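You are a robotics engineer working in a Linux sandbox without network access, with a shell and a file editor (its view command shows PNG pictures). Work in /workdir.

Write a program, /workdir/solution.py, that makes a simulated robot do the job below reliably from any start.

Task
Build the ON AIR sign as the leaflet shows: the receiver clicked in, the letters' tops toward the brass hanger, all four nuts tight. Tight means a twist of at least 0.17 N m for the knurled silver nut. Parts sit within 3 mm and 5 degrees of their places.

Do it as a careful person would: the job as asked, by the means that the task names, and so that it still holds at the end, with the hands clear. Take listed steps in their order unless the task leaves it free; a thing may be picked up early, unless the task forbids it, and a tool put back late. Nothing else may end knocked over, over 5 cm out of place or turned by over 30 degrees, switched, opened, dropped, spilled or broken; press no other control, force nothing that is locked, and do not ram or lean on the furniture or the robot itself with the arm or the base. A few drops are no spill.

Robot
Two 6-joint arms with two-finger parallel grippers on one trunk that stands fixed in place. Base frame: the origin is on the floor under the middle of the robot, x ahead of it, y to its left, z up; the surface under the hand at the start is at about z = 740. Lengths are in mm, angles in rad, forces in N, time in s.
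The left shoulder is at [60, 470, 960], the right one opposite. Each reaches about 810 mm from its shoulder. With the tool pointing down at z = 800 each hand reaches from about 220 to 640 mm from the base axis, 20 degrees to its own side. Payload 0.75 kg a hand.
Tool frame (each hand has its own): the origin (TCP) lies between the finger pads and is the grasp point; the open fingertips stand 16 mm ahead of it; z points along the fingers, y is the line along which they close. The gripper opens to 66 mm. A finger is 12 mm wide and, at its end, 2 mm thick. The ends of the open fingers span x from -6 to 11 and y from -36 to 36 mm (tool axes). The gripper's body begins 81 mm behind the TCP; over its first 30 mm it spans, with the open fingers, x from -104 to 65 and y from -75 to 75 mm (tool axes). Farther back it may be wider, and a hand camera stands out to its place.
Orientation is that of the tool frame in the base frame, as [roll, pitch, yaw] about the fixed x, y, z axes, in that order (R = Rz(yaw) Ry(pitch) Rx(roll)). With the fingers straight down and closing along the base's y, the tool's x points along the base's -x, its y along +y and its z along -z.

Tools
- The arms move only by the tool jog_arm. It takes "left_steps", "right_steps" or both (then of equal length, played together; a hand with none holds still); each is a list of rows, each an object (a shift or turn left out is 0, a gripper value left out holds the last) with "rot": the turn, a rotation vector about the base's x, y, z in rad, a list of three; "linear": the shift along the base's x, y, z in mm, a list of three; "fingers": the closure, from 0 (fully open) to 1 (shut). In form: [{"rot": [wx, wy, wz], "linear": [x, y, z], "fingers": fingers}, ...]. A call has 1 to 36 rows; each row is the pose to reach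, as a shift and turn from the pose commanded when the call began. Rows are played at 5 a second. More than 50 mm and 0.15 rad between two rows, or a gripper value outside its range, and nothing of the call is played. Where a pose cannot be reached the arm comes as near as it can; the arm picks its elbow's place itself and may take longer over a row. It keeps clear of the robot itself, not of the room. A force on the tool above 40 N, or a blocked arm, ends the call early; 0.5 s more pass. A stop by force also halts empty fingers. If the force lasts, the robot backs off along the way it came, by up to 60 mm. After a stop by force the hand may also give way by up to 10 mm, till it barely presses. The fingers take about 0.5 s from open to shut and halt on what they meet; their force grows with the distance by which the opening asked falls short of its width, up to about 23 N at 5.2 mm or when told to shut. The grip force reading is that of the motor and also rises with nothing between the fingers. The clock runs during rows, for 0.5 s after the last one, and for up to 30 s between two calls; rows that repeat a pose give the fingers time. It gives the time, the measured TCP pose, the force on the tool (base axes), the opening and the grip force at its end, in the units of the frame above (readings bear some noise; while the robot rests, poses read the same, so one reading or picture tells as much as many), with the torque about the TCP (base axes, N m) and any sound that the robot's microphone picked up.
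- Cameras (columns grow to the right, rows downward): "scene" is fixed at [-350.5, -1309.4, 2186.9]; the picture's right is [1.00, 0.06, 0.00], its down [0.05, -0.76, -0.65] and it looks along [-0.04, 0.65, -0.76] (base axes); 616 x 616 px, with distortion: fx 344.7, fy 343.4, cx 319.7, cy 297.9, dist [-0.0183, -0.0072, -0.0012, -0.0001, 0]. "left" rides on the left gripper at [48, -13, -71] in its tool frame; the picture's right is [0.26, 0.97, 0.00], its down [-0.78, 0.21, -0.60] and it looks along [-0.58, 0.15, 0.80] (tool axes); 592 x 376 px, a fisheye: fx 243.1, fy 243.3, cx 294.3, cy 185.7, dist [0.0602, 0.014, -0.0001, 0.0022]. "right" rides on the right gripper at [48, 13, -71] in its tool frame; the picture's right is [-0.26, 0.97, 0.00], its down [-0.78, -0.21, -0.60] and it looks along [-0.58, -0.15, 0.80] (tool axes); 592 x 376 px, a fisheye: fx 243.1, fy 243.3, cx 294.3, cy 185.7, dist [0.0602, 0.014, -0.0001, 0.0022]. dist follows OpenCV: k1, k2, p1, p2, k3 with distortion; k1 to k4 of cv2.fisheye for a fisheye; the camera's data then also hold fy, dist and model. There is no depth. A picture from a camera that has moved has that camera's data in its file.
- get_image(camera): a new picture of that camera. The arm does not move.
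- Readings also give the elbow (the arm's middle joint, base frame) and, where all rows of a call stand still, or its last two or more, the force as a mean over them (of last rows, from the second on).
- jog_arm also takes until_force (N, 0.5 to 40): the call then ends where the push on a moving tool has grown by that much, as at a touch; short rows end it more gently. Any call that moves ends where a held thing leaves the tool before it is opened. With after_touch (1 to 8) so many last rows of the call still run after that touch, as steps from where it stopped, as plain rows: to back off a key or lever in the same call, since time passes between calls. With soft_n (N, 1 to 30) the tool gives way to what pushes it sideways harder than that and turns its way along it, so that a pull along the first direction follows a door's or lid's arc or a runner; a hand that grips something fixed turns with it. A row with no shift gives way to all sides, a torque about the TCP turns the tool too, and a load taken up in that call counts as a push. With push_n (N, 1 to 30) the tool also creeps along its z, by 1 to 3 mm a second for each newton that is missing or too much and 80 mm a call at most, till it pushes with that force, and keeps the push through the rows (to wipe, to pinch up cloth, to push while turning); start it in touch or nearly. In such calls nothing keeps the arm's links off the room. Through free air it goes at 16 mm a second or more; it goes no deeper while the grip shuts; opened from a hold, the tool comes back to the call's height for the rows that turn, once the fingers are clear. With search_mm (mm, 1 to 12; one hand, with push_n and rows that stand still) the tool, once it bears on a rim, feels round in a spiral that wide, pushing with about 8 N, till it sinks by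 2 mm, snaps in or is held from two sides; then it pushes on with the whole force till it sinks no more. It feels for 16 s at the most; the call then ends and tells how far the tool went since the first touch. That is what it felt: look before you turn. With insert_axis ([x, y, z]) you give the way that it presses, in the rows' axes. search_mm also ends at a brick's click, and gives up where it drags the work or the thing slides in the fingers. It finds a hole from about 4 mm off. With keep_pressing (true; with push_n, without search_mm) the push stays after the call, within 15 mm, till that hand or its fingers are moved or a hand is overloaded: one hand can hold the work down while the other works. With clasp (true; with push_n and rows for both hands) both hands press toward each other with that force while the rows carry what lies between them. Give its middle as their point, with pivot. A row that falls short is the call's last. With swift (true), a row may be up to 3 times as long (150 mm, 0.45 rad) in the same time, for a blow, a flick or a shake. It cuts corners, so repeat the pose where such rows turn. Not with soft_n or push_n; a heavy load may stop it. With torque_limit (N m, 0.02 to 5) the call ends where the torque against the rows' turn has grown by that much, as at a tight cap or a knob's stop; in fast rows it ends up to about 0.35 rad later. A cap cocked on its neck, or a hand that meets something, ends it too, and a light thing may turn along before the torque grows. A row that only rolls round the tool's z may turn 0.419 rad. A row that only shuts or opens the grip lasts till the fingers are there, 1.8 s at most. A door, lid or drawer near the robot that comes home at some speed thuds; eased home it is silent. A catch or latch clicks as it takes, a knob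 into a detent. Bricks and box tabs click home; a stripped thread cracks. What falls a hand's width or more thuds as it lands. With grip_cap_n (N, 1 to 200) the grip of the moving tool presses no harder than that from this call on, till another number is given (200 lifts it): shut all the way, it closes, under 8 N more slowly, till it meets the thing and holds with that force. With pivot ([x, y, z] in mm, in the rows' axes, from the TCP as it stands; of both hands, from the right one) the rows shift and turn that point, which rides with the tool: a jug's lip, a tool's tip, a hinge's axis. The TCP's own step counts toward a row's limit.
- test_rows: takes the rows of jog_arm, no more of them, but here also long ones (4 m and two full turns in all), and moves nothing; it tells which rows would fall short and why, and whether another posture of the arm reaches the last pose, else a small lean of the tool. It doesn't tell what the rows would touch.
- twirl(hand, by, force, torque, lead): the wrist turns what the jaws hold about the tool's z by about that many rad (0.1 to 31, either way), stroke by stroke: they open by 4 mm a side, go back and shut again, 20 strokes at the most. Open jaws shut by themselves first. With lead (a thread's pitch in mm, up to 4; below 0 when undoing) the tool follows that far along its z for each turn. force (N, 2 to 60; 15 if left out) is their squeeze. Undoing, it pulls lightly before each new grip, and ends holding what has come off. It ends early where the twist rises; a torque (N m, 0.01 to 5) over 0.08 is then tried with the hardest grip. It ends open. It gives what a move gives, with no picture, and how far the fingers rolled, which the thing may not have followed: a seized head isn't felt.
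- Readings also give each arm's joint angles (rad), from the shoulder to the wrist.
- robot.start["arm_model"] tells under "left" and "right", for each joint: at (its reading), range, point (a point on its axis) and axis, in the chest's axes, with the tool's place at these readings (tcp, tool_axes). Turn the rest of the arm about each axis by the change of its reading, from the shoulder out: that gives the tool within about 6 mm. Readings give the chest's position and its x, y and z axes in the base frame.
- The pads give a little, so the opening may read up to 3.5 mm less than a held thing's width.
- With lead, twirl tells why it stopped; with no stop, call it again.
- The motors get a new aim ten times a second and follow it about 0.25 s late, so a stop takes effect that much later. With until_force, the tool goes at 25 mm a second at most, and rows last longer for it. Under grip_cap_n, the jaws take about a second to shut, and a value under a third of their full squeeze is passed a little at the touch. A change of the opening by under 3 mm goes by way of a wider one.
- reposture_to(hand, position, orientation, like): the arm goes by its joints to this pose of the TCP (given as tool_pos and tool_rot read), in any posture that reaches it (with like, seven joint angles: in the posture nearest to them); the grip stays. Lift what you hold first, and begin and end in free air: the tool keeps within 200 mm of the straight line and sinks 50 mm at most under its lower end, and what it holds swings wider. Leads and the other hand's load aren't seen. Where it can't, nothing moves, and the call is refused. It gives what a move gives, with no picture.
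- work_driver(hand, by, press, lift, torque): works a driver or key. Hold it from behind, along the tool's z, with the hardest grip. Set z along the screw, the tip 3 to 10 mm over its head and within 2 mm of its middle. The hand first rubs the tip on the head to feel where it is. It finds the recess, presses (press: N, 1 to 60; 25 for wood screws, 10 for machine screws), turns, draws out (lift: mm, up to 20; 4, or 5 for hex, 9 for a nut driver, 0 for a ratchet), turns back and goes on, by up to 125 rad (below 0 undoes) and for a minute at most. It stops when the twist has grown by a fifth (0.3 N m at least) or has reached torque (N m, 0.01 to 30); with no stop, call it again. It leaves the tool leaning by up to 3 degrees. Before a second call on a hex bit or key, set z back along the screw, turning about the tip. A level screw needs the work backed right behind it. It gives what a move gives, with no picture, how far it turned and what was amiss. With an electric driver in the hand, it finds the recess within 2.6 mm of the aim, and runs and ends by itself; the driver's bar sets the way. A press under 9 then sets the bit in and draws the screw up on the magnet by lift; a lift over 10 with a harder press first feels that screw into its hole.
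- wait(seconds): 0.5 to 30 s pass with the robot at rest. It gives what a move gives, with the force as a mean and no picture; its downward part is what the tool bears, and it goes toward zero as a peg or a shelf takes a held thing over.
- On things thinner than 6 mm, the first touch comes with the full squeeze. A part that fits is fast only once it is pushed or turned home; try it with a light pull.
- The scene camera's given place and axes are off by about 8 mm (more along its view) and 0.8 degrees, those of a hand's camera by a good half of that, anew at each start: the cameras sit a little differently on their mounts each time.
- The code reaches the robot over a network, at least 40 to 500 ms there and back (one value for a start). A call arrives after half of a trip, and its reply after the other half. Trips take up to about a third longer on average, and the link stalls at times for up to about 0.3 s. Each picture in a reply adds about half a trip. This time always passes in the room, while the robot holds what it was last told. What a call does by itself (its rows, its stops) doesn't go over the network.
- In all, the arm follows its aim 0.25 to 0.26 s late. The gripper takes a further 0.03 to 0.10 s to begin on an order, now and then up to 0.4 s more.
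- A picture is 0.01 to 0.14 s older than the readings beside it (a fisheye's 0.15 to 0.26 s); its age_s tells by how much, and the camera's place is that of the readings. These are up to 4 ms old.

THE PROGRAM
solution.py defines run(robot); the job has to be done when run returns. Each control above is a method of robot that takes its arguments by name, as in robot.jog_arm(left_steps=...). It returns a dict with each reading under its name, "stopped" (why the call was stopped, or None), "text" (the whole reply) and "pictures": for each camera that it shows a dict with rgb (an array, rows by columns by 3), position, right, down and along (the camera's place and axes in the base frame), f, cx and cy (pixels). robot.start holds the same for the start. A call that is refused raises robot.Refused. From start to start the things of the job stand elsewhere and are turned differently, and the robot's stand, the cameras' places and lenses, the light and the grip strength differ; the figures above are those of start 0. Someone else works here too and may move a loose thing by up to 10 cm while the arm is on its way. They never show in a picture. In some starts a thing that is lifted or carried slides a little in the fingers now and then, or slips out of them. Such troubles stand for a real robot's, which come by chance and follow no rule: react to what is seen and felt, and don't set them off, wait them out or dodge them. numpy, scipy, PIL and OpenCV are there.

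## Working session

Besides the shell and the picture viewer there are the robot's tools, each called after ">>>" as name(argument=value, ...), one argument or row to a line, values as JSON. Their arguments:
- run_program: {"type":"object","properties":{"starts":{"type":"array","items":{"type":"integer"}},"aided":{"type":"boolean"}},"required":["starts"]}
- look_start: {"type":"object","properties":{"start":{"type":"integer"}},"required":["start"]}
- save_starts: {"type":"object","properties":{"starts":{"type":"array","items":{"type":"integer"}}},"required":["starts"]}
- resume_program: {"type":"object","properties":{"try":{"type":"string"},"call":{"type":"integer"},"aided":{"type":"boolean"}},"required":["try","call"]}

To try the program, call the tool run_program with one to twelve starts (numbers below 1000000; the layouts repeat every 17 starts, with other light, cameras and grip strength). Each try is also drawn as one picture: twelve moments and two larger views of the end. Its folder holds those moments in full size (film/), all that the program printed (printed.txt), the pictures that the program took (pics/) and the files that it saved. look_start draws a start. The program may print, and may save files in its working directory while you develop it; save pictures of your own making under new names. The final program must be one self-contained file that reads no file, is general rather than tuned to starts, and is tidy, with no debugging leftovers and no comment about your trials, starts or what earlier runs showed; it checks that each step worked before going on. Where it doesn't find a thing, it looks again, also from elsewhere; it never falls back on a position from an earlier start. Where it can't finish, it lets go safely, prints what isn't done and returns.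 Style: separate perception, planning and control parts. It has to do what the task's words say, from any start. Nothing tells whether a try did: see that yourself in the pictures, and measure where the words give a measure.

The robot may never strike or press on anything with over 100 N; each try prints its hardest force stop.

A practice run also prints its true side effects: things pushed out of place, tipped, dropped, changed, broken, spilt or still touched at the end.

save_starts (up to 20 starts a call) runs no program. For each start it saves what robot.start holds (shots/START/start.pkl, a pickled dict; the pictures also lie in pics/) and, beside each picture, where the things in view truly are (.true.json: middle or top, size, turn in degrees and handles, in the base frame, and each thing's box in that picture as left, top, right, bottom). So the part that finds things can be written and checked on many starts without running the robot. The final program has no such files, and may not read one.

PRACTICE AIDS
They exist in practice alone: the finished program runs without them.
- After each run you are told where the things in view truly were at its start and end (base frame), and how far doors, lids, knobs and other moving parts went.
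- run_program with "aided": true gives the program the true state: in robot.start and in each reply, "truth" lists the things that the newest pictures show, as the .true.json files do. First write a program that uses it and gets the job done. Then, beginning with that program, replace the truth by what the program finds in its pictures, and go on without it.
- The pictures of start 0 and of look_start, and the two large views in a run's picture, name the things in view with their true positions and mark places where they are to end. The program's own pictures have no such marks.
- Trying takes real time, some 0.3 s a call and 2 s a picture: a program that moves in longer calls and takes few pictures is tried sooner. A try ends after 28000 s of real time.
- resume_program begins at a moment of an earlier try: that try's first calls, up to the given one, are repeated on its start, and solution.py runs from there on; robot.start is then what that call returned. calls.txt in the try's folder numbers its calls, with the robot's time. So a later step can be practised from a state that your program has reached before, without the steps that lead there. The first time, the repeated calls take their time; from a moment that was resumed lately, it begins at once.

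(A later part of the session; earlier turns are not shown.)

```bash
cd /workdir && cat src/h_control.py; cat src/dev.py; cat build.sh
```

```text
# =====================================================================================
# Control
# =====================================================================================

class Trouble(Exception):
    """A step did not work out."""


@dataclass
class Slack:
    """How far a tool may be from its goal."""
    shift: float
    height: float
    lean: float
    yaw: float


class Arms:
    """Moves the arms in true poses, making up for their calibrated errors and their joints' friction."""

    # How far each joint gives way to a load, in rad for each N m.
    GIVE = np.array([0.012, 0.0045, 0.0033, 0.014, 0.008, 0.0])
    SHOULDER = np.eye(6)[1]

    def __init__(self, robot, calibration):
        self.robot, self.calibration = robot, calibration
        self.q, self.reading, self.clicked, self._blind = {}, None, False, {}
        # What the readings don't tell: how far the joints trail their commands, and which way each tool
        # is commanded to point (with the number of readings that this rests on).
        self.lag = {hand: np.zeros(6) for hand in HANDS}
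        self.axis = {hand: (-UP, 5) for hand in HANDS}
        self._read(robot.start)
        self.nominal_mount = {hand: inverse(calibration.kinematics[hand].forward(self.q[hand]))
                              @ self._camera_pose(robot.start["pictures"][hand]) for hand in HANDS}
        calibration.mount = dict(self.nominal_mount)

    @staticmethod
    def _camera_pose(picture):
        axes = Rotation.from_matrix(np.c_[picture["right"], picture["down"], picture["along"]]).as_matrix()
        return pose(picture["position"], axes)

    def _read(self, reply):
        self.reading = reply
        for sound in re.findall("snap|pop", str(reply.get("heard"))):
            self.clicked = sound == "snap"
        for hand in HANDS:
            axes = Rotation.from_euler("xyz", reply[hand + "_tool_rot"]).as_matrix()
            q = self.calibration.kinematics[hand].backward(pose(reply[hand + "_tool_pos"], axes))
            self.q[hand] = np.delete(reply[hand + "_joint angles"], 2) if q is None else q
        return reply

    def tool(self, hand):
        return self.calibration.tool(hand, self.q[hand])

    def gap(self, hand):
        return self.reading[hand + "_finger_gap"]

    def look(self, hand):
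        picture = self.robot.get_image(camera=hand)["pictures"][hand]
        q = self.calibration.kinematics[hand].backward(self._camera_pose(picture) @ inverse(self.nominal_mount[hand]))
        self.q[hand] = self.q[hand] if q is None else q
        image = cv2.GaussianBlur(np.asarray(picture["rgb"], np.float32), (0, 0), 0.7)
        return self.prepare(View(hand, self.q[hand], self.gap(hand), Lens(picture), image))

    def prepare(self, view):
        mount = self.calibration.mount[view.hand]
        key = (round(view.gap), mount.tobytes())
        if key not in self._blind:
            self._blind[key] = view.lens.blind(mount, view.gap)
        view.blind = self._blind[key]
        view.wood = table_colour(view, self.calibration.camera(view))
        return view

    def _sag(self, hand, q):
        """How far the joints' commands lie from their readings by gravity, and by friction on top of that."""
        kinematics = self.calibration.kinematics[hand]
        reach = norm((carry(kinematics.forward(q), -kinematics.HAND * UP) - kinematics.shoulder)[:2]) / 500
        return (np.array([0.0, 0.005 - 0.0256 * reach, -0.013, -0.001, 0.004, 0.005]),
                np.array([0.0035, 0.0139 * reach - 0.001, 0.0075, 0.0025, 0.0025, 0.0048]))

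    def _commanded(self, hand, q, lag=0.0):
        return self.calibration.kinematics[hand].forward(q + self._sag(hand, q)[0] + lag)

    def _felt_lag(self, hand):
        """How far the joints trail their commands, going by the load on the motors."""
        load = np.r_[np.divide(self.reading[hand + "_wrist_force"], 1000), self.reading[hand + "_moment"]]
        return -self.GIVE * (load @ self.calibration.kinematics[hand].slopes(self.q[hand], np.zeros(3)))

    def _jog(self, hand, rows, opening=None, **options):
        """Plays rows. Tells whether they ended early as one of the options asks; any other early end is a trouble."""
        if opening is not None:
            rows = [dict(row, fingers=float(np.clip(1 - opening / OPEN, 0, 1))) for row in rows]
        before, lag, (axis, count) = self.q[hand], self.lag[hand], self.axis[hand]
        try:
            reply = self._read(self.robot.jog_arm(**{hand + "_steps": rows}, **options))
        except self.robot.Refused as refusal:
            raise Trouble(f"a move was refused: {refusal}") from refusal
        q, stop, short = self.q[hand], reply["stopped"], "out of reach" in reply["text"]
        if stop or short or "push_n" in options:
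            self.lag[hand] = np.zeros(6) if stop else self._felt_lag(hand)
            self.axis[hand] = self._commanded(hand, q, self.lag[hand])[:3, 2], 1
        else:
            left = lag + before - q
            self.lag[hand] = np.r_[left[:3], np.clip(left, np.minimum(lag, 0), np.maximum(lag, 0))[3:]]
            axis = count * rot(rows[-1].get("rot", np.zeros(3))) @ axis + self._commanded(hand, q)[:3, 2]
            self.axis[hand] = axis / norm(axis), count + 1
        trace_jog(self, hand, options, reply)
        if short:
            raise Trouble(f"the {hand} arm fell short of a pose")
        if stop and "push_n" not in options and not ("torque_limit" in options and "torque grew" in stop):
            raise Trouble(f"the {hand} arm {stop.split(';')[0].split(' (the')[0]}")
        return bool(stop)

    def _play(self, hand, aims, opening, trust):
        """Aims the joints at these readings, a row each. `trust`: the share of a miss that is taken for lag."""
        origin = self._commanded(hand, self.q[hand], self.lag[hand])
        commands = [self._commanded(hand, q) for q in aims]
        first = step_between(origin, commands[0])
        if norm(first[:3]) > 40 or norm(first[3:]) > 0.12:
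            commands.insert(0, blend(origin, commands[0], 0.5))
        self._jog(hand, [{"linear": (command[:3, 3] - origin[:3, 3]).tolist(),
                          "rot": rotvec(command[:3, :3] @ origin[:3, :3].T).tolist()} for command in commands], opening)
        self.lag[hand] = trust * np.clip(aims[-1] - self.q[hand], -0.06, 0.06)

    def _through(self, hand, targets, opening=None, trust=0.5):
        """Leads each joint by its friction while it moves, and leaves it unloaded at the end."""
        aims, previous, lead = [], self.q[hand], np.zeros(6)
        for q in targets:
            moving = np.abs(q - previous) > 0.0007
            lead = np.where(moving, np.sign(q - previous), lead)
            previous = np.where(moving, q, previous)
            aims.append(q + lead * self._sag(hand, q)[1])
        aims += [aims[-1], aims[-1], targets[-1]]
        while aims:
            count = 30 if len(aims) > 35 else 35
            batch, aims = aims[:count], aims[count:]
            self._play(hand, batch, opening, 1.0 if aims else trust)

    def follow(self, hand, path, pace, opening=None):
        """Moves along these tool poses, `pace` mm a row at the most."""
        lengths = [max(norm(step[:3]), norm(step[3:]) * 320, 1e-6) for step in map(step_between, path, path[1:])]
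        marks = np.r_[0, np.cumsum(lengths)]
        count = int(np.ceil(marks[-1] / pace))
        strides = np.r_[0.35, 0.8, np.ones(count - 2), 0.8, 0.35, 0.1] if count > 2 else np.ones(count)
        targets = []
        for mark in np.cumsum(strides) / strides.sum() * marks[-1]:
            i = min(np.searchsorted(marks, mark) - 1, len(lengths) - 1)
            targets.append(self.calibration.joints(hand, blend(path[i], path[i + 1], (mark - marks[i]) / lengths[i])))
        if any(q is None for q in targets):
            raise Trouble("a pose was out of reach")
        self._through(hand, targets, opening)
        trace("moved", hand, path[-1][:3, 3], "by", float(marks[-1]), "miss", self.tool(hand)[:3, 3] - path[-1][:3, 3], np.degrees(step_between(path[-1], self.tool(hand))[3:]))

    def move(self, hand, goal, pace=20.0, opening=None):
        self.follow(hand, [self.tool(hand), goal], pace, opening)

    def rise(self, hand, height, pace=12.0):
        self.move(hand, raised(self.tool(hand), height), pace)

    def _corrections(self, hand, goal, point, slack):
        """The joint changes that bring a point on the tool to its place; joints that are near enough rest."""
        q, aim = self.q[hand], self.calibration.joints(hand, goal)
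        if aim is None:
            raise Trouble("a pose was out of reach")
        slopes = self.calibration.kinematics[hand].slopes(q, point)[[0, 1, 2, 5]]
        change = np.where(np.abs(aim - q) > slack.lean, aim - q, 0.0)
        free = [0, 1, 2, 5]
        change[free] = 0
        miss = np.r_[carry(goal, point) - carry(self.tool(hand), point), rotvec(goal[:3, :3] @ self.tool(hand)[:3, :3].T)[2]]
        change[free] = np.linalg.solve(slopes[:, free], miss - slopes @ change)
        if abs(change[5]) < slack.yaw:
            change[5] = 0
            change[:3] = np.linalg.solve(slopes[:3, :3], miss[:3] - slopes[:3, 3:] @ change[3:])
        dip = slopes[:3, 1] / norm(slopes[:3, 1])
        if abs(change[0]) * norm(slopes[:3, 0]) < slack.shift:
            change[0] = 0
        if abs(change[2]) * norm(np.cross(slopes[:3, 2], dip)) < slack.shift:
            change[2] = 0
        change[1] = (miss[2] - np.delete(slopes[2] * change, 1).sum()) / slopes[2, 1]
        if abs(change[1] * slopes[2, 1]) < slack.height:
            change[1] = 0
        return change

    def settle(self, hand, goal, slack, point=(0, 0, 0), tries=6):
        """Nudges the joints one by one till the tool is there. Gives the number of nudges."""
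        for nudges in range(tries):
            change, before = self._corrections(hand, goal, point, slack), self.q[hand]
            if not change.any():
                return nudges
            self._through(hand, [before + change * share for share in (0.6, 1.0)])
            trace("nudge", 1000 * change, 1000 * (self.q[hand] - before), carry(self.tool(hand), point) - carry(goal, point))
        return tries

    def dip_line(self, hand, point):
        """The way that a point on the tool goes for each mm that the shoulder alone lowers it."""
        slope = self.calibration.kinematics[hand].slopes(self.q[hand], point)[:3, 1]
        return slope / -slope[2]

    def dip(self, hand, depth, point):
        """Lowers the tool by the shoulder joint alone, which keeps it to its line within a fraction of a mm."""
        slope = self.calibration.kinematics[hand].slopes(self.q[hand], point)[2, 1]
        change = -depth / slope * self.SHOULDER
        self._through(hand, [self.q[hand] + share * change for share in np.linspace(0.1, 1, 5)], trust=1.0)

    def relax(self, hand):
        """Stops pushing on what the tool touches."""
        self.lag[hand] = self._felt_lag(hand)
        self._through(hand, [self.q[hand]])

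    def set_opening(self, hand, opening):
        self._jog(hand, [{}] * 3, opening)

    def press(self, hand, force):
        """Presses along the fingers with this force."""
        self._jog(hand, [{}] * 8, push_n=force)

    def feel_in(self, hand, width):
        """Presses down and feels round for the hole."""
        self._jog(hand, [{}] * 3, push_n=9, search_mm=width, insert_axis=[0, 0, -1])

    def roll_room(self, hand):
        return self.calibration.kinematics[hand].roll_room(self.q[hand])

    def twist(self, hand):
        """The torque on the wrist against a clockwise turn, its own friction included."""
        axis = self.calibration.kinematics[hand].forward(self.q[hand])[:3, 2]
        return -float(axis @ self.reading[hand + "_moment"])

    def spin(self, hand, angle, opening, pace, limit=None, along=0.0):
        """Sets the opening, then turns the tool clockwise by its wrist alone, about the point `along` between the
        fingertips. Tells whether it met the twist `limit`."""
        kinematics = self.calibration.kinematics[hand]
        wrist = -kinematics.HAND * self.axis[hand][0]
        axis = kinematics.forward(self.q[hand])[:3, 0] * along + FINGERTIP * self.axis[hand][0] - wrist
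        turns = np.outer(wrapped(np.r_[0, np.linspace(0, angle, int(abs(angle) / pace) + 2)]), axis / norm(axis))
        rows = [{"rot": turn.tolist(), "linear": (wrist - rot(turn) @ wrist).tolist()} for turn in turns]
        stopped = self._jog(hand, rows, opening, **({"torque_limit": limit} if limit else {}))
        friction = self._sag(hand, self.q[hand])[1] * self.SHOULDER
        self.lag[hand] = np.clip(self.lag[hand], -friction, friction)
        return stopped




class Recorder:
    def __init__(self, robot):
        self.robot, self.start, self.Refused, self.log = robot, robot.start, robot.Refused, []

    def __getattr__(self, name):
        def call(**k):
            try:
                r = getattr(self.robot, name)(**k)
            except self.Refused as e:
                self.log.append((name, k, {'refused': str(e)})); raise
            self.log.append((name, k, r)); return r
        return call


_run, _init = run, Builder.__init__
TRACE, SNAPS, RESUME = [], {}, None


def snapshot(b):
    import copy
    t = lambda x: x and (x.kind, x.pose, x.weight)
    s = b.scene
    return copy.deepcopy(dict(cal={k: v for k, v in vars(b.calibration).items() if k != 'kinematics'}, arms={k: v for k, v in vars(b.arms).items() if k in ('q', 'lag', 'axis', 'clicked', 'nominal_mount')},
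        parts=[t(p) for p in s.parts], panels={k: t(p) for k, p in s.panels.items()}, load={k: t(p) for k, p in b.load.items()},
        held={k: p and (vars(p.grasp), p.source) for k, p in b.load.items()}, job=dict(sited=b.sited, searches=b.searches),
        scene={k: v for k, v in vars(s).items() if k not in ('parts', 'panels')}))


def restore(b, d):
    t = lambda x: x and Thing(*x)
    vars(b.calibration).update(d['cal']); vars(b.arms).update(d['arms']); vars(b.scene).update(d['scene']); vars(b).update(d['job'])
    b.scene.parts = [t(p) for p in d['parts']]; b.scene.panels = {k: t(p) for k, p in d['panels'].items()}
    b.load = {k: p and Load(*p, grasp=Grasp(**d['held'][k][0]), source=d['held'][k][1]) for k, p in d['load'].items()}


def _dev_init(self, robot):
    globals()['BUILDER'] = self
    if RESUME:
        import pickle, base64, zlib
        fake = dict(position=[0, 0, 0], right=[1, 0, 0], down=[0, 1, 0], along=[0, 0, 1])
        robot.start = dict(robot.start, pictures={h: fake for h in HANDS})
    _init(self, robot)
    if RESUME: restore(self, pickle.loads(zlib.decompress(base64.b64decode(RESUME)))[round(float(robot.start['t']))])


Builder.__init__ = _dev_init


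def run(robot):
    import pickle, traceback
    rec = Recorder(robot)
    globals()['REC'] = rec
    try:
        _run(rec)
    except Exception:
        trace('CRASH', traceback.format_exc()); raise
    finally:
        pickle.dump((rec.start, rec.log), open('log.pkl', 'wb')); pickle.dump(SNAPS, open('snaps.pkl', 'wb'))
        if TRACE: open('trace.txt', 'w').write('\n'.join(TRACE) + '\n')


def trace(*a):
    np.set_printoptions(precision=2, suppress=True, linewidth=220)
    TRACE.append('%d ' % len(REC.log) + ' '.join('%.2f' % x if isinstance(x, float) else str(x) for x in a))
    if a[0] in ('STEP', 'FIT', 'SNAP', 'SETBACK', 'TAKE'): SNAPS[len(REC.log)] = snapshot(BUILDER)


def said(r):
    import re
    return ' | '.join(l for l in r['text'].split('\n') if not re.match('(left|right)[_ ]|chest|t: ', l))


def trace_jog(arms, hand, options, reply):
    if reply["stopped"] or options or "heard" in reply["text"]:
        trace("jog", hand, options, arms.tool(hand)[:3, 3], reply[hand + "_wrist_force"], arms.gap(hand), said(reply))


def trace_aim(b, hand, mouth, height, point, rounds):
    load, tool = b.load[hand], b.arms.tool(hand); M = mouths(load.kind)
    off = carry(tool @ load.pose, M) + height * b.arms.dip_line(hand, point) - carry(mouth, M)
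    trace("aim", load.kind, rounds, "h %.1f" % height, (off @ tool[:3, :3] * [1, 1, -1]).ravel(), "yaw %.2f" % np.degrees(step_between(mouth, tool @ load.pose)[5]))



#!/bin/bash
# ./build.sh ["RUN:CALL RUN:CALL .." [extra.py]] -> dev build with recorder (optionally with snapshots for resume_program, keyed by time)
cd /workdir; cat src/[a-z]_*.py src/dev.py > solution.py
if [ -n "$1" ]; then python - $1 <<'P'
import pickle,sys,zlib,base64,re
D={}
for a in sys.argv[1:]:
    run,call=a.split(':'); S=pickle.load(open(f'runs/{run}/snaps.pkl','rb'))
    t=[float(l.split()[-1]) for l in open(f'runs/{run}/trace.txt') if re.match(call+' (STEP|SETBACK)',l)][0]
    for k in (-1,0,1,2,3): D[round(t)+k]=S[int(call)]
open('solution.py','a').write('\nRESUME = %r\n'%base64.b64encode(zlib.compress(pickle.dumps(D,protocol=4))).decode())
P
fi
[ -n "$2" ] && cat $2 >> solution.py
python -c "import ast;ast.parse(open('solution.py').read())"; true
```

```bash
cd /workdir && grep -n "" runs/021_start422/trace.txt | sed -n '/STEP receiver/,$p' | cut -c1-260 | head -70
```

```text
1:0 STEP receiver [None] t 0.00
2:1 moved left [280. 400. 930.] by 361.41 miss [ 0.2 -0.2 -2.3] [-0.22  0.11  0.09]
3:2 moved right [ 280. -400.  930.] by 188.17 miss [ 1.8  0.9 -0.4] [ 0.12 -0.   -0.2 ]
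4:3 moved left [280. 400. 930.] by 2.22 miss [ 0.5 -0.1 -1.1] [-0.22  0.23  0.09]
5:5 moved left [290. 230. 930.] by 173.09 miss [1.2 0.5 0.5] [-0.08 -0.23 -0.09]
6:7 moved left [290.  60. 930.] by 172.26 miss [0.6 2.8 0.7] [-0.28  0.06 -0.38]
7:9 moved left [400.  40. 920.] by 291.56 miss [-2.9 -1.   0.5] [-0.15  0.17  0.15]
8:11 moved left [380. 100. 900.] by 227.61 miss [-0.1 -0.5 -0.8] [-0.22 -0.06 -0.14]
9:13 moved left [470.  70. 920.] by 116.05 miss [-1.8  0.7 -0.4] [ 0.17 -0.   -0.13]
10:15 moved left [540. 230. 930.] by 175.99 miss [-0.6  1.3 -1.5] [-0.17 -0.    0.31]
11:17 moved left [480. 230. 930.] by 388.00 miss [-1.4  0.2  0.8] [ 0.35 -0.06 -0.31]
12:19 moved left [530. 400. 930.] by 446.57 miss [-0.5 -1.6  0.4] [ 0.   -0.29 -0.2 ]
13:21 moved left [410. 400. 930.] by 119.36 miss [-0.4  1.7  1.6] [ 0.02 -0.11 -0.49]
14:23 moved right [ 280. -400.  930.] by 1.49 miss [0.2 0.  0. ] [ 0.1   0.11 -0.09]
15:25 moved right [ 290. -230.  930.] by 173.50 miss [0.5 0.1 0.2] [ 0.04  0.4  -0.09]
16:27 moved right [290. -60. 930.] by 172.25 miss [-0.4  0.6 -1.3] [0.09 0.   0.03]
17:29 moved right [400. -40. 920.] by 289.94 miss [ 0.2 -0.5 -0.9] [0.32 0.29 0.14]
18:31 moved right [ 380. -100.  900.] by 225.40 miss [-1.4 -0.4 -1.1] [ 0.16  0.23 -0.43]
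19:33 moved right [470. -70. 920.] by 114.76 miss [ 1.3  0.1 -1.1] [ 0.05  0.11 -0.14]
20:35 moved right [ 540. -230.  930.] by 175.47 miss [-2.2  0.  -0.7] [-0.08  0.17  0.41]
21:37 moved right [ 480. -230.  930.] by 392.10 miss [-0.1  0.8  1.5] [-0.1  -0.29 -0.09]
22:39 moved right [ 530. -400.  930.] by 448.82 miss [ 1.5 -0.4 -0.2] [ 0.32 -0.29 -0.03]
23:41 moved right [ 410. -400.  930.] by 121.37 miss [0.5 0.1 0.5] [-0.09 -0.29  0.15]
24:42 calib left 179 0.97 [407.73  20.05  -1.51   0.01  -0.01  -1.51]
25:42 calib right 189 0.83 [ 1.38 10.04 -2.09  0.   -0.01 -0.09]
26:42 calib right 176 0.76 [ 0.44 -2.03  1.62  0.   -0.    0.  ]
27:42 calib left 161 0.74 [ 0.86 -0.23 -0.77  0.    0.    0.  ]
28:42 calib left 174 0.83 [ 0.54 -0.8   0.31 -0.    0.    0.  ]
29:42 calib right 70 0.91 [-1.09  0.14 -1.08  0.    0.    0.  ]
30:42 calib right 133 0.90 [-0.29  0.05 -0.02  0.   -0.   -0.  ]
31:42 calib left 118 0.95 [-1.54  1.35  0.04  0.    0.01 -0.  ]
32:42 calib right 87 0.97 [ 0.31  0.02 -3.6   0.   -0.01  0.  ]
33:42 panel frame 107 0.82 [493.1  293.65 759.69] 0.01
34:42 panel plate 379 0.93 [ 421.96 -311.45  759.21] 0.17
35:42 parts receiver(286,-42)1.3 short(518,165)1.2 short(245,135)1.2 long(422,-122)1.1 long(257,276)0.9 nut(328,241)0.9 nut(321,-240)0.8 nut(299,-161)0.8 short(247,-267)0.7 short(242,-204)0.6 long(595,-158)0.5 long(608,-345)0.4 nut(583,58)0.4
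36:42 STEP receiver [None] t 78.40
37:42 TAKE receiver right [286.24 -42.56] lean 0.00 cost 0.00
38:43 moved right [287.3  -40.29 834.35] by 411.89 miss [ 0.36 -1.32 -0.56] [ 0.2   0.19 -0.28]
39:44 part receiver 60 1.00 [ 0.03  0.17 -1.74]
40:44 newcomers
41:45 moved right [287.15 -40.2  791.35] by 42.86 miss [-0.07  1.04 -0.11] [0.07 0.02 0.25]
42:46 part receiver 60 0.08 [-3.44  5.93 -0.02]
43:46 SETBACK the receiver was no longer in its place t 105.10
44:49 moved right [286.58 -37.86 850.  ] by 58.76 miss [-0.38  2.07 -1.66] [-0.06 -0.    0.01]
45:50 moved right [ 280. -400.  930.] by 402.24 miss [1.15 0.63 2.03] [ 0.02 -0.28 -0.64]
46:51 moved left [389.64  44.39 915.  ] by 379.95 miss [ 1.06  1.82 -1.09] [-0.19  0.34 -0.59]
47:52 board left 238 0.90 [-0.25  0.13  0.33] [ 0.   -0.06  0.1 ]
48:53 moved left [280. 400. 930.] by 396.67 miss [-0.86 -0.47 -1.65] [-0.12 -0.01 -0.23]
49:54 moved right [262.1  -49.47 915.  ] by 375.09 miss [-0.96  0.03 -0.84] [ 0.18 -0.02  0.19]
50:56 moved right [293.8  -66.24 915.  ] by 512.93 miss [-0.97  1.56  0.53] [ 0.2  -0.12  0.24]
51:57 parts receiver(294,13)0.7 long(422,-123)0.4 nut(297,-160)0.3 short(241,-203)0.3 short(245,134)0.2 short(245,-265)0.2 short(518,165)1.2 long(257,276)0.9 nut(328,241)0.9 nut(321,-240)0.8 long(595,-158)0.5 long(608,-345)0.4 nut(583,58)0.4
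52:57 STEP receiver [None] t 134.40
53:57 TAKE receiver left [294.39  13.51] lean 0.00 cost 0.77
54:58 moved right [ 280. -400.  930.] by 603.28 miss [-0.02 -0.28  0.93] [-0.1   0.12 -0.37]
55:59 moved left [293.22  11.3  834.35] by 660.44 miss [ 2.4  -0.25 -1.66] [-0.1   0.09 -0.25]
56:60 part receiver 60 1.00 [ 0.66 -0.06 -0.38]
57:60 newcomers
58:61 moved left [293.58  11.86 791.35] by 41.28 miss [-1.46 -0.13 -0.21] [ 0.06  0.21 -0.06]
59:62 part receiver 60 1.00 [-0.66 -1.1  -0.86]
60:63 moved left [294.24  10.77 764.35] by 26.28 miss [-3.05  0.21  0.7 ] [0.39 0.03 0.06]
61:64 part receiver 60 1.00 [ 1.08  1.51 -0.02]
62:65 nudge [-3.7  0.   0.   0.   0.   0. ] [ 0.35  0.34 -2.41 -0.48  8.46  3.39] [-2.23 -0.06  1.01]
63:66 nudge [-3.92  4.49 -5.12  0.    0.    0.  ] [ -2.82   9.69 -15.29  -3.23   5.3    5.8 ] [ 0.68 -1.37 -0.08]
64:67 part receiver 60 0.98 [-0.21 -0.26 -0.13]
65:68 nudge [  0.   -11.32  22.59   0.   -23.33   0.  ] [  1.51  -7.29  23.46  -0.77 -28.75   2.26] [-0.05  0.08 -2.31]
66:69 nudge [ 0.   -4.46  0.    0.    0.    0.  ] [-0.85 -6.28  3.4   0.42 -6.34 -1.  ] [ 0.86 -0.9   0.07]
67:70 grip receiver 23.10 24.00
68:71 moved left [294.29  11.32 804.42] by 40.00 miss [-0.   -0.06  0.05] [ 0.01 -0.02 -0.08]
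69:72 held receiver 37 0.81 [ 2.19 -0.03  7.58] [-0.69  0.03 -0.17] [ 0.   -0.   -0.58]
70:73 moved left [273.09 198.12 824.58] by 324.59 miss [-0.57 -0.79 -0.13] [-0.05  0.05 -0.39]
```

```bash
cd /workdir && cat src/f_scene.py src/b_kit.py
```

```text
# =====================================================================================
# Perception: the sign as built so far, and what the hands hold
# =====================================================================================

@dataclass
class Scene:
    """What lies where, and how far the sign has got. Its parts are (kind, stud) pairs; the stud may be None."""
    parts: list = field(default_factory=list)
    panels: dict = field(default_factory=dict)
    rests: dict = field(default_factory=dict)
    bare: np.ndarray = None
    edge: float = None
    fitted: set = field(default_factory=set)
    fastened: set = field(default_factory=set)
    nut_turns: dict = field(default_factory=dict)
    # Spots to look at again right away, spots that a panel used to cover, and spots where a grasp came to nothing.
    unsure: list = field(default_factory=list)
    uncovered: list = field(default_factory=list)
    misses: list = field(default_factory=list)
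    # The (hand, tool pose) pairs at which something went wrong.
    mishaps: list = field(default_factory=list)

    def has(self, kind, stud=None):
        return (kind, stud) in self.fitted

    def misses_at(self, xy):
        return sum(norm(xy - spot) < 12 for spot in self.misses)

    def stack_height(self, stud):
        return max([0.0] + [SEAT[kind] for kind, at in self.fitted if at in (stud, None) and kind != "receiver"])

    def things(self):
        return self.parts + list(self.panels.values())

    def loose(self, kind):
        return [part for part in self.parts if part.kind == kind and self.misses_at(part.xy) < 3]

    def add(self, thing):
        if thing.kind in PANELS:
            self.panels[thing.kind] = thing
        else:
            self.parts.append(thing)

    def remove(self, thing):
        self.parts = [part for part in self.parts if part is not thing]
        self.panels.pop(thing.kind, None)

    def doubt(self, xy):
        self.unsure.append(xy)
        self.misses.append(xy)


def lies_over(panel, xy, margin):
    return bool(np.all(np.abs(carry(inverse(panel), np.r_[xy, panel[2, 3]])[:2]) < np.add(PANEL, margin)))


def open_parts(scene, views, calibration):
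    """The small parts in these views that are neither on the board nor under a panel."""
    covers = [(calibration.board(), 4)] + [(panel.pose, -2) for panel in scene.panels.values()]
    return [part for part in spot_small_parts(views, calibration)
            if part.weight > 0.15 and not any(lies_over(cover, part.xy, margin) for cover, margin in covers)]


def update_parts(scene, views, calibration):
    """Strikes off the parts that these views show to be gone, and adds the new ones."""
    def gone(part):
        face = carry(part.pose, edge_circle(np.zeros(3), 6.5, ANY, 12)[:, :3])
        looks = [shows_table(view, calibration.camera(view), face) for view in views
                 if norm(calibration.camera(view)[:3, 3] - part.pose[:3, 3]) < 330]
        return any(len(bare) > 8 and bare.mean() > 0.9 for bare in looks)

    found = open_parts(scene, views, calibration)
    kept = [old for old in scene.parts if all(norm(old.xy - new.xy) > 17 for new in found) and not gone(old)]
    scene.parts = found + kept
    trace("parts", *["%s(%d,%d)%.1f" % (part.kind, *part.xy, part.weight) for part in scene.parts])


def add_newcomers(scene, view, calibration, xy):
    """Adds the parts that have come to lie near a spot. Tells whether there are any."""
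    new = [part for part in open_parts(scene, [view], calibration)
           if norm(part.xy - xy) < 80 and all(norm(part.xy - old.xy) > 17 for old in scene.parts)]
    scene.parts += new
    trace("newcomers", *["%s(%d,%d)%.1f" % (part.kind, *part.xy, part.weight) for part in new])
    return bool(new)


def near_edge(wood, points):
    """Where the table begins, seen from the robot."""
    solid = np.lib.stride_tricks.sliding_window_view(wood[np.abs(points[:, 0, 1]) < 350], 5, axis=1).all(axis=2)
    return float(np.median(points[0, solid.argmax(axis=1), 0]))


def map_bare_table(scene, views, calibration):
    """Marks where there is table with nothing on it but the board or small parts."""
    likeness, points = mosaic(views, calibration, "table", TABLE, GRID)
    bare = np.nan_to_num(likeness) > 0.55
    if scene.edge is None:
        scene.edge = near_edge(bare, points)
    bare |= np.all(np.abs(carry(inverse(calibration.board()), points)[..., :2]) < np.add(PANEL, (12, 28)), axis=2)
    for part in scene.parts:
        bare |= norm(points[..., :2] - part.xy, axis=2) < RADIUS[part.kind] + 14
    bare = cv2.morphologyEx(bare.astype(np.uint8), cv2.MORPH_CLOSE, np.ones((4, 4), np.uint8))
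    bare = (bare > 0) & (points[..., 0] > scene.edge)
    scene.bare = bare if scene.bare is None else bare | scene.bare


def take_stock(scene, views, calibration):
    """Brings the scene up to date with these views."""
    for kind in PANELS:
        if kind not in scene.panels and not scene.has(kind):
            panel = spot_panel(views, calibration, kind)
            if panel is not None:
                scene.add(panel)
        if kind in scene.panels and scene.bare is None:
            rest = spot_rest(views, calibration, scene.panels[kind])
            if rest is not None:
                scene.rests[kind] = rest
    update_parts(scene, views, calibration)
    map_bare_table(scene, views, calibration)


def seat_pose(kind, stud=None):
    """A part's place on the board."""
    xy = SOCKET_AT if kind == "receiver" else (0, 0) if stud is None else STUDS[stud]
    return level_pose(xy, SEAT[kind])


def sign_outline(eye, scene, load=None):
    """The board with what is on it, less what is hidden. `load` is a held thing with its pose in the board's axes."""
    things = [Thing(kind, seat_pose(kind, stud)) for kind, stud in scene.fitted if kind != "receiver"]
    things += [] if load is None else [load]
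    edges = [board_outline(eye, scene.has("receiver"))]
    for stud, xy in enumerate(STUDS):
        if not scene.has("nut", stud):
            edges.append(stud_outline(eye, xy, scene.stack_height(stud)))
        if scene.has("short", stud):
            edges.append(foot_outline(eye, np.r_[xy, SEAT["frame"]], "short"))
    if scene.has("frame"):
        edges.append(lifted(fitted_frame_outline(eye - SEAT["frame"] * UP), SEAT["frame"]))
    edges = np.vstack(edges)
    for thing in things:
        edges = edges[~hides(thing.kind, thing.pose, eye, edges[:, :3])]
    if scene.has("plate"):
        letters = lifted(plate_outline(eye - SEAT["plate"] * UP)[::3], SEAT["plate"])
        if load is not None:
            letters = letters[~hides(load.kind, load.pose, eye, letters[:, :3])]
        edges = np.vstack([edges, letters])
    return edges


def track_board(view, calibration, scene, load=None):
    """The board as this view shows it, which also refines the calibration; None if it isn't near its place."""
    camera, guess = calibration.camera(view), calibration.board()
    over = load and Thing(load.kind, inverse(guess) @ calibration.tool(view.hand, view.q) @ load.pose)
    outline = functools.partial(sign_outline, scene=scene, load=over)
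    doubt = 2 * calibration.board_doubt(view) + spread(1.5, 0.1, 0.001, 0.015)
    play = 1.3 if scene.has("frame") else 0.8
    fit = fit_outline([(view, camera, outline)], guess, doubt, (5, 3, 2, 2), play)
    for span, turn in ((8, 0.06), (22, 0.2)):
        if fit.share < 0.72:
            start = slide_outline(view, camera, outline, guess, span, np.linspace(-turn, turn, 7))
            other = fit_outline([(view, camera, outline)], start, doubt, (5, 3, 2, 2), play)
            fit = other if other.agreeing > 1.1 * fit.agreeing and other.share > fit.share else fit
    change = step_between(guess, fit.pose)
    trace("board", view.hand, fit.shown, fit.share, change[:3], np.degrees(change[3:]))
    if fit.share < (0.5 if norm(change[:2]) < 4 else 0.62) or fit.agreeing < 25:
        return guess if fit.shown < 40 else None
    seen = inverse(camera) @ fit.pose
    calibration.loosen_board(0.3 + max(0.0, norm(change[:2]) - 1), 0.003 + abs(change[5]))
    calibration.learn(view, fit)
    return calibration.camera(view) @ seen


def find_board_again(views, calibration, scene):
    """Looks for the board, by the topmost panel on it, all round its last place. Tells whether it was found."""
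    last = calibration.board()
    kind, height = next((entry for entry in (("plate", SEAT["plate"] + LETTER_AXIS), ("frame", SEAT["frame"]))
                         if scene.has(entry[0])), ("board", 0.0))
    for spot in spot_flat_things(views, calibration, kind, last[2, 3] + height, 2, around(last[:2, 3], 260)):
        yaw = yaw_of(last) + wrapped(yaw_of(spot) - yaw_of(last), np.pi)
        calibration.set_board(level_pose(spot[:2, 3], 0, yaw), 6, 0.05)
        if sum(track_board(view, calibration, scene) is not None for view in views) > len(views) / 2:
            return True
    calibration.set_board(last, 6, 0.05)
    return False


def refit_part(view, camera, part, span):
    """A small part near where it was last seen, or None."""
    if part.kind in ROUND:
        outlines, turns = [OUTLINES[part.kind], functools.partial(held_round_outline, kind=part.kind)], (0.0,)
    else:
        outlines, turns = [OUTLINES[part.kind]], np.linspace(-0.15, 0.15, 5)
    for outline, least in zip(outlines, (0.55, 0.7)):
        start = slide_outline(view, camera, outline, part.pose, span, turns)
        fit = fit_outline([(view, camera, outline)], start, spread(4, 0.7, 0.01, 0.1), (5, 3, 2))
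        trace("part", part.kind, fit.shown, fit.share, step_between(part.pose, fit.pose)[:3])
        if fit.share > least and fit.agreeing >= 15:
            return level_pose(fit.pose[:2, 3], part.pose[2, 3], yaw_of(part.pose if part.kind in ROUND else fit.pose))
    return None


def gripped(thing, tool, grip):
    """A thing's pose in the tool's axes, once the closing fingers have centred it and squared it up."""
    held, planned = inverse(tool) @ thing.pose, inverse(grip)
    if thing.kind not in ROUND:
        held = pose(axes=rot_z(-rotvec(held[:3, :3] @ planned[:3, :3].T)[2])) @ held
    held[1, 3] = planned[1, 3]
    return held


def has_slid(kind, held, grip):
    """Whether a held thing has moved so far in the fingers that it had better be taken anew."""
    change = step_between(inverse(grip), held)
    shift, tilt = (3.5, 0.07) if kind == "nut" else (8.0, 0.2)
    return norm(change[:2]) > shift or norm(change[3:5]) > tilt


def measure_held(view, mount, kind, guess):
    """A held thing's pose in the tool's axes, or None where it isn't seen there."""
    outline = functools.partial(held_round_outline, kind=kind) if kind in ROUND else OUTLINES[kind]
    shots = [(view, mount, outline)]
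    if kind in PANELS:
        fit = fit_outline(shots, guess, spread(3, 3, 0.05, 0.03), (12, 8, 5, 3, 2, 2))
    else:
        fit = fit_outline(shots, guess, spread(2, 1.5, 0.08, 0.03), (8, 5, 3, 2))
        if norm(step_between(guess, fit.pose)[3:5]) < 0.04:
            fit = fit_outline(shots, guess, spread(2, 0.7, 0.0005, 0.03), (8, 5, 3, 2))
    if fit.share < 0.7:
        for tip in ((0, 0), (0.15, 0), (-0.15, 0), (0, 0.15), (0, -0.15)):
            start = slide_outline(view, mount, outline, guess @ pose(axes=rot([*tip, 0])), 8)
            other = fit_outline(shots, start, spread(4, 4, 0.12, 0.08), (10, 6, 4, 2, 2))
            fit = other if other.agreeing > 1.15 * fit.agreeing else fit
    change = step_between(guess, fit.pose)
    trace("held", kind, fit.shown, fit.share, fit.pose[:3, 3], change[:3], np.degrees(change[3:]))
    return fit.pose if fit.share > 0.5 else None


# =====================================================================================
# The kit. A thing's own frame has its origin in the middle of its top face; the board's
# +y points to the hanger, the plate's +y to the tops of the letters.
# =====================================================================================

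TABLE = 740.0
# The robot's stand: no table lies nearer than its front, and the arms don't go under its top.
STAND_FRONT, STAND_TOP = 178.0, 826.0
PANEL = (100.0, 75.0)
HANGER = (14.0, 12.0), (0.0, 87.0)
WINDOW = (72.0, 47.0)
SHEET = 5.0
STUDS = np.array([[84.0, 59.0], [-84.0, 59.0], [-84.0, -59.0], [84.0, -59.0]])
STUD_RADIUS, STUD_HEIGHT = 3.0, 55.0
SOCKET_AT, SOCKET_OUTER, SOCKET_INNER, SOCKET_HEIGHT = (0.0, -18.0), (25.6, 15.6), (22.8, 12.8), 6.0
RECEIVER = (22.0, 12.0)
HEIGHT = {"board": 14.0, "receiver": 17.0, "long": 25.0, "short": 14.0, "nut": 14.0, "frame": SHEET, "plate": SHEET}
RADIUS = {"long": 9.5, "short": 9.3, "nut": 12.5, "receiver": 25.0}
FACE_RADIUS = {"long": 9.55, "short": 9.3, "nut": 11.6}
BORE = {"long": 3.4, "short": 3.4, "frame": 3.5}
ROUND, PANELS = ("long", "short", "nut"), ("frame", "plate")
NAMES = {"board": "back board", "receiver": "receiver", "long": "long silver spacer", "frame": "gold frame",
         "short": "short black spacer", "plate": "lettered plate", "nut": "knurled nut"}
# The height of each part's top face over the board's, once it is in its place.
SEAT = {"receiver": 17.0, "long": 25.0, "frame": 30.0, "short": 44.0, "plate": 49.0, "nut": 63.0}
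# How far each part goes down from meeting the studs' tips, or the socket's rim, to its place.
ENTRY = {kind: (SOCKET_HEIGHT if kind == "receiver" else STUD_HEIGHT) - SEAT[kind] + HEIGHT[kind] for kind in SEAT}

# The wooden H that the frame or the plate comes on: its bars' half sizes and middles.
REST_BARS = [((7, 80), (55, 0)), ((7, 80), (-55, 0)), ((55, 7), (0, 0))]
REST_HEIGHT = 14.0

LETTER_RADIUS, LETTER_AXIS, LETTER_FOOT = 2.85, 10.0, 1.7
LETTER_STROKES = [(-42.9, 22.9, -42.9, 42.0), (-10.9, 22.9, -10.9, 42.0), (-35.3, 50.0, -17.3, 50.0),
                  (11.0, 4.9, 11.0, 53.0), (43.1, 4.9, 43.1, 53.0), (18.6, 48.9, 35.6, 8.8),
                  (-59.6, -51.8, -44.2, -7.4), (-22.1, -52.4, -37.3, -8.1), (-48.3, -38.8, -31.3, -38.8),
                  (0.0, -52.1, 0.0, -5.1), (24.0, -52.1, 24.0, -5.1), (28.8, -7.9, 41.8, -7.9),
                  (28.8, -30.0, 41.8, -29.6), (40.3, -36.6, 53.1, -51.9)]
LETTER_BOWS = [(-26.9, 24.7, 16.6, 200, 340), (42.0, -18.9, 10.7, -80, 80)]

# The fingers in tool axes, as (x, distance outward from half the opening, z).
FINGERTIP = 16.35
FINGER_HULLS = [
    [(-1.1, 0, 16.3), (9, 0, 16.3), (-0.5, 2, 16.3), (9, 2, 16.3), (-26.5, 7.3, -54), (20, 5.8, -40),
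     (20, 27, -40), (-20, 27, -50), (20, 7.6, -58), (-24, 7.8, -59)],
    [(19, 5.8, -38), (19, 27, -38), (25, 6.5, -45), (25, 28, -45), (28.5, 7, -53), (28.5, 29, -53),
     (26, 8, -61), (26, 30, -61), (10, 7, -55), (10, 28, -55)],
    [(-26, 7.3, -55), (23, 7.5, -58), (23, 31, -58), (-26, 30, -55), (-20, 8, -70), (23, 8, -72),
     (23, 32, -72), (-20, 30, -70)]]
BODY_BOX, CAMERA_BOX = ((-104, -75, -111), (65, 75, -81)), ((28, -36, -85), (66, 36, -62))
OPEN = 66.0


def mouths(kind):
    """The points on a part's underside at which it meets the studs or the socket."""
    places = STUDS if kind in PANELS else np.zeros((1, 2))
    return np.c_[places, np.full(len(places), -HEIGHT[kind])]


def letter_spine(pitch):
    """Points along the middle of the letters, and the direction of the stroke at each."""
    points, along = [], []
    for stroke in LETTER_STROKES:
        a, b = np.array(stroke[:2]), np.array(stroke[2:])
        count = int(norm(b - a) / pitch)
        points.append(a + (np.arange(count)[:, None] + 0.5) / count * (b - a))
        along.append(np.tile((b - a) / norm(b - a), (count, 1)))
    for x, y, radius, first, last in LETTER_BOWS:
        angle = np.radians(np.linspace(first, last, int(35 / pitch)))
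        points.append(np.c_[x + radius * np.cos(angle), y + radius * np.sin(angle)])
        along.append(np.c_[-np.sin(angle), np.cos(angle)])
    return np.vstack(points), np.vstack(along)
```

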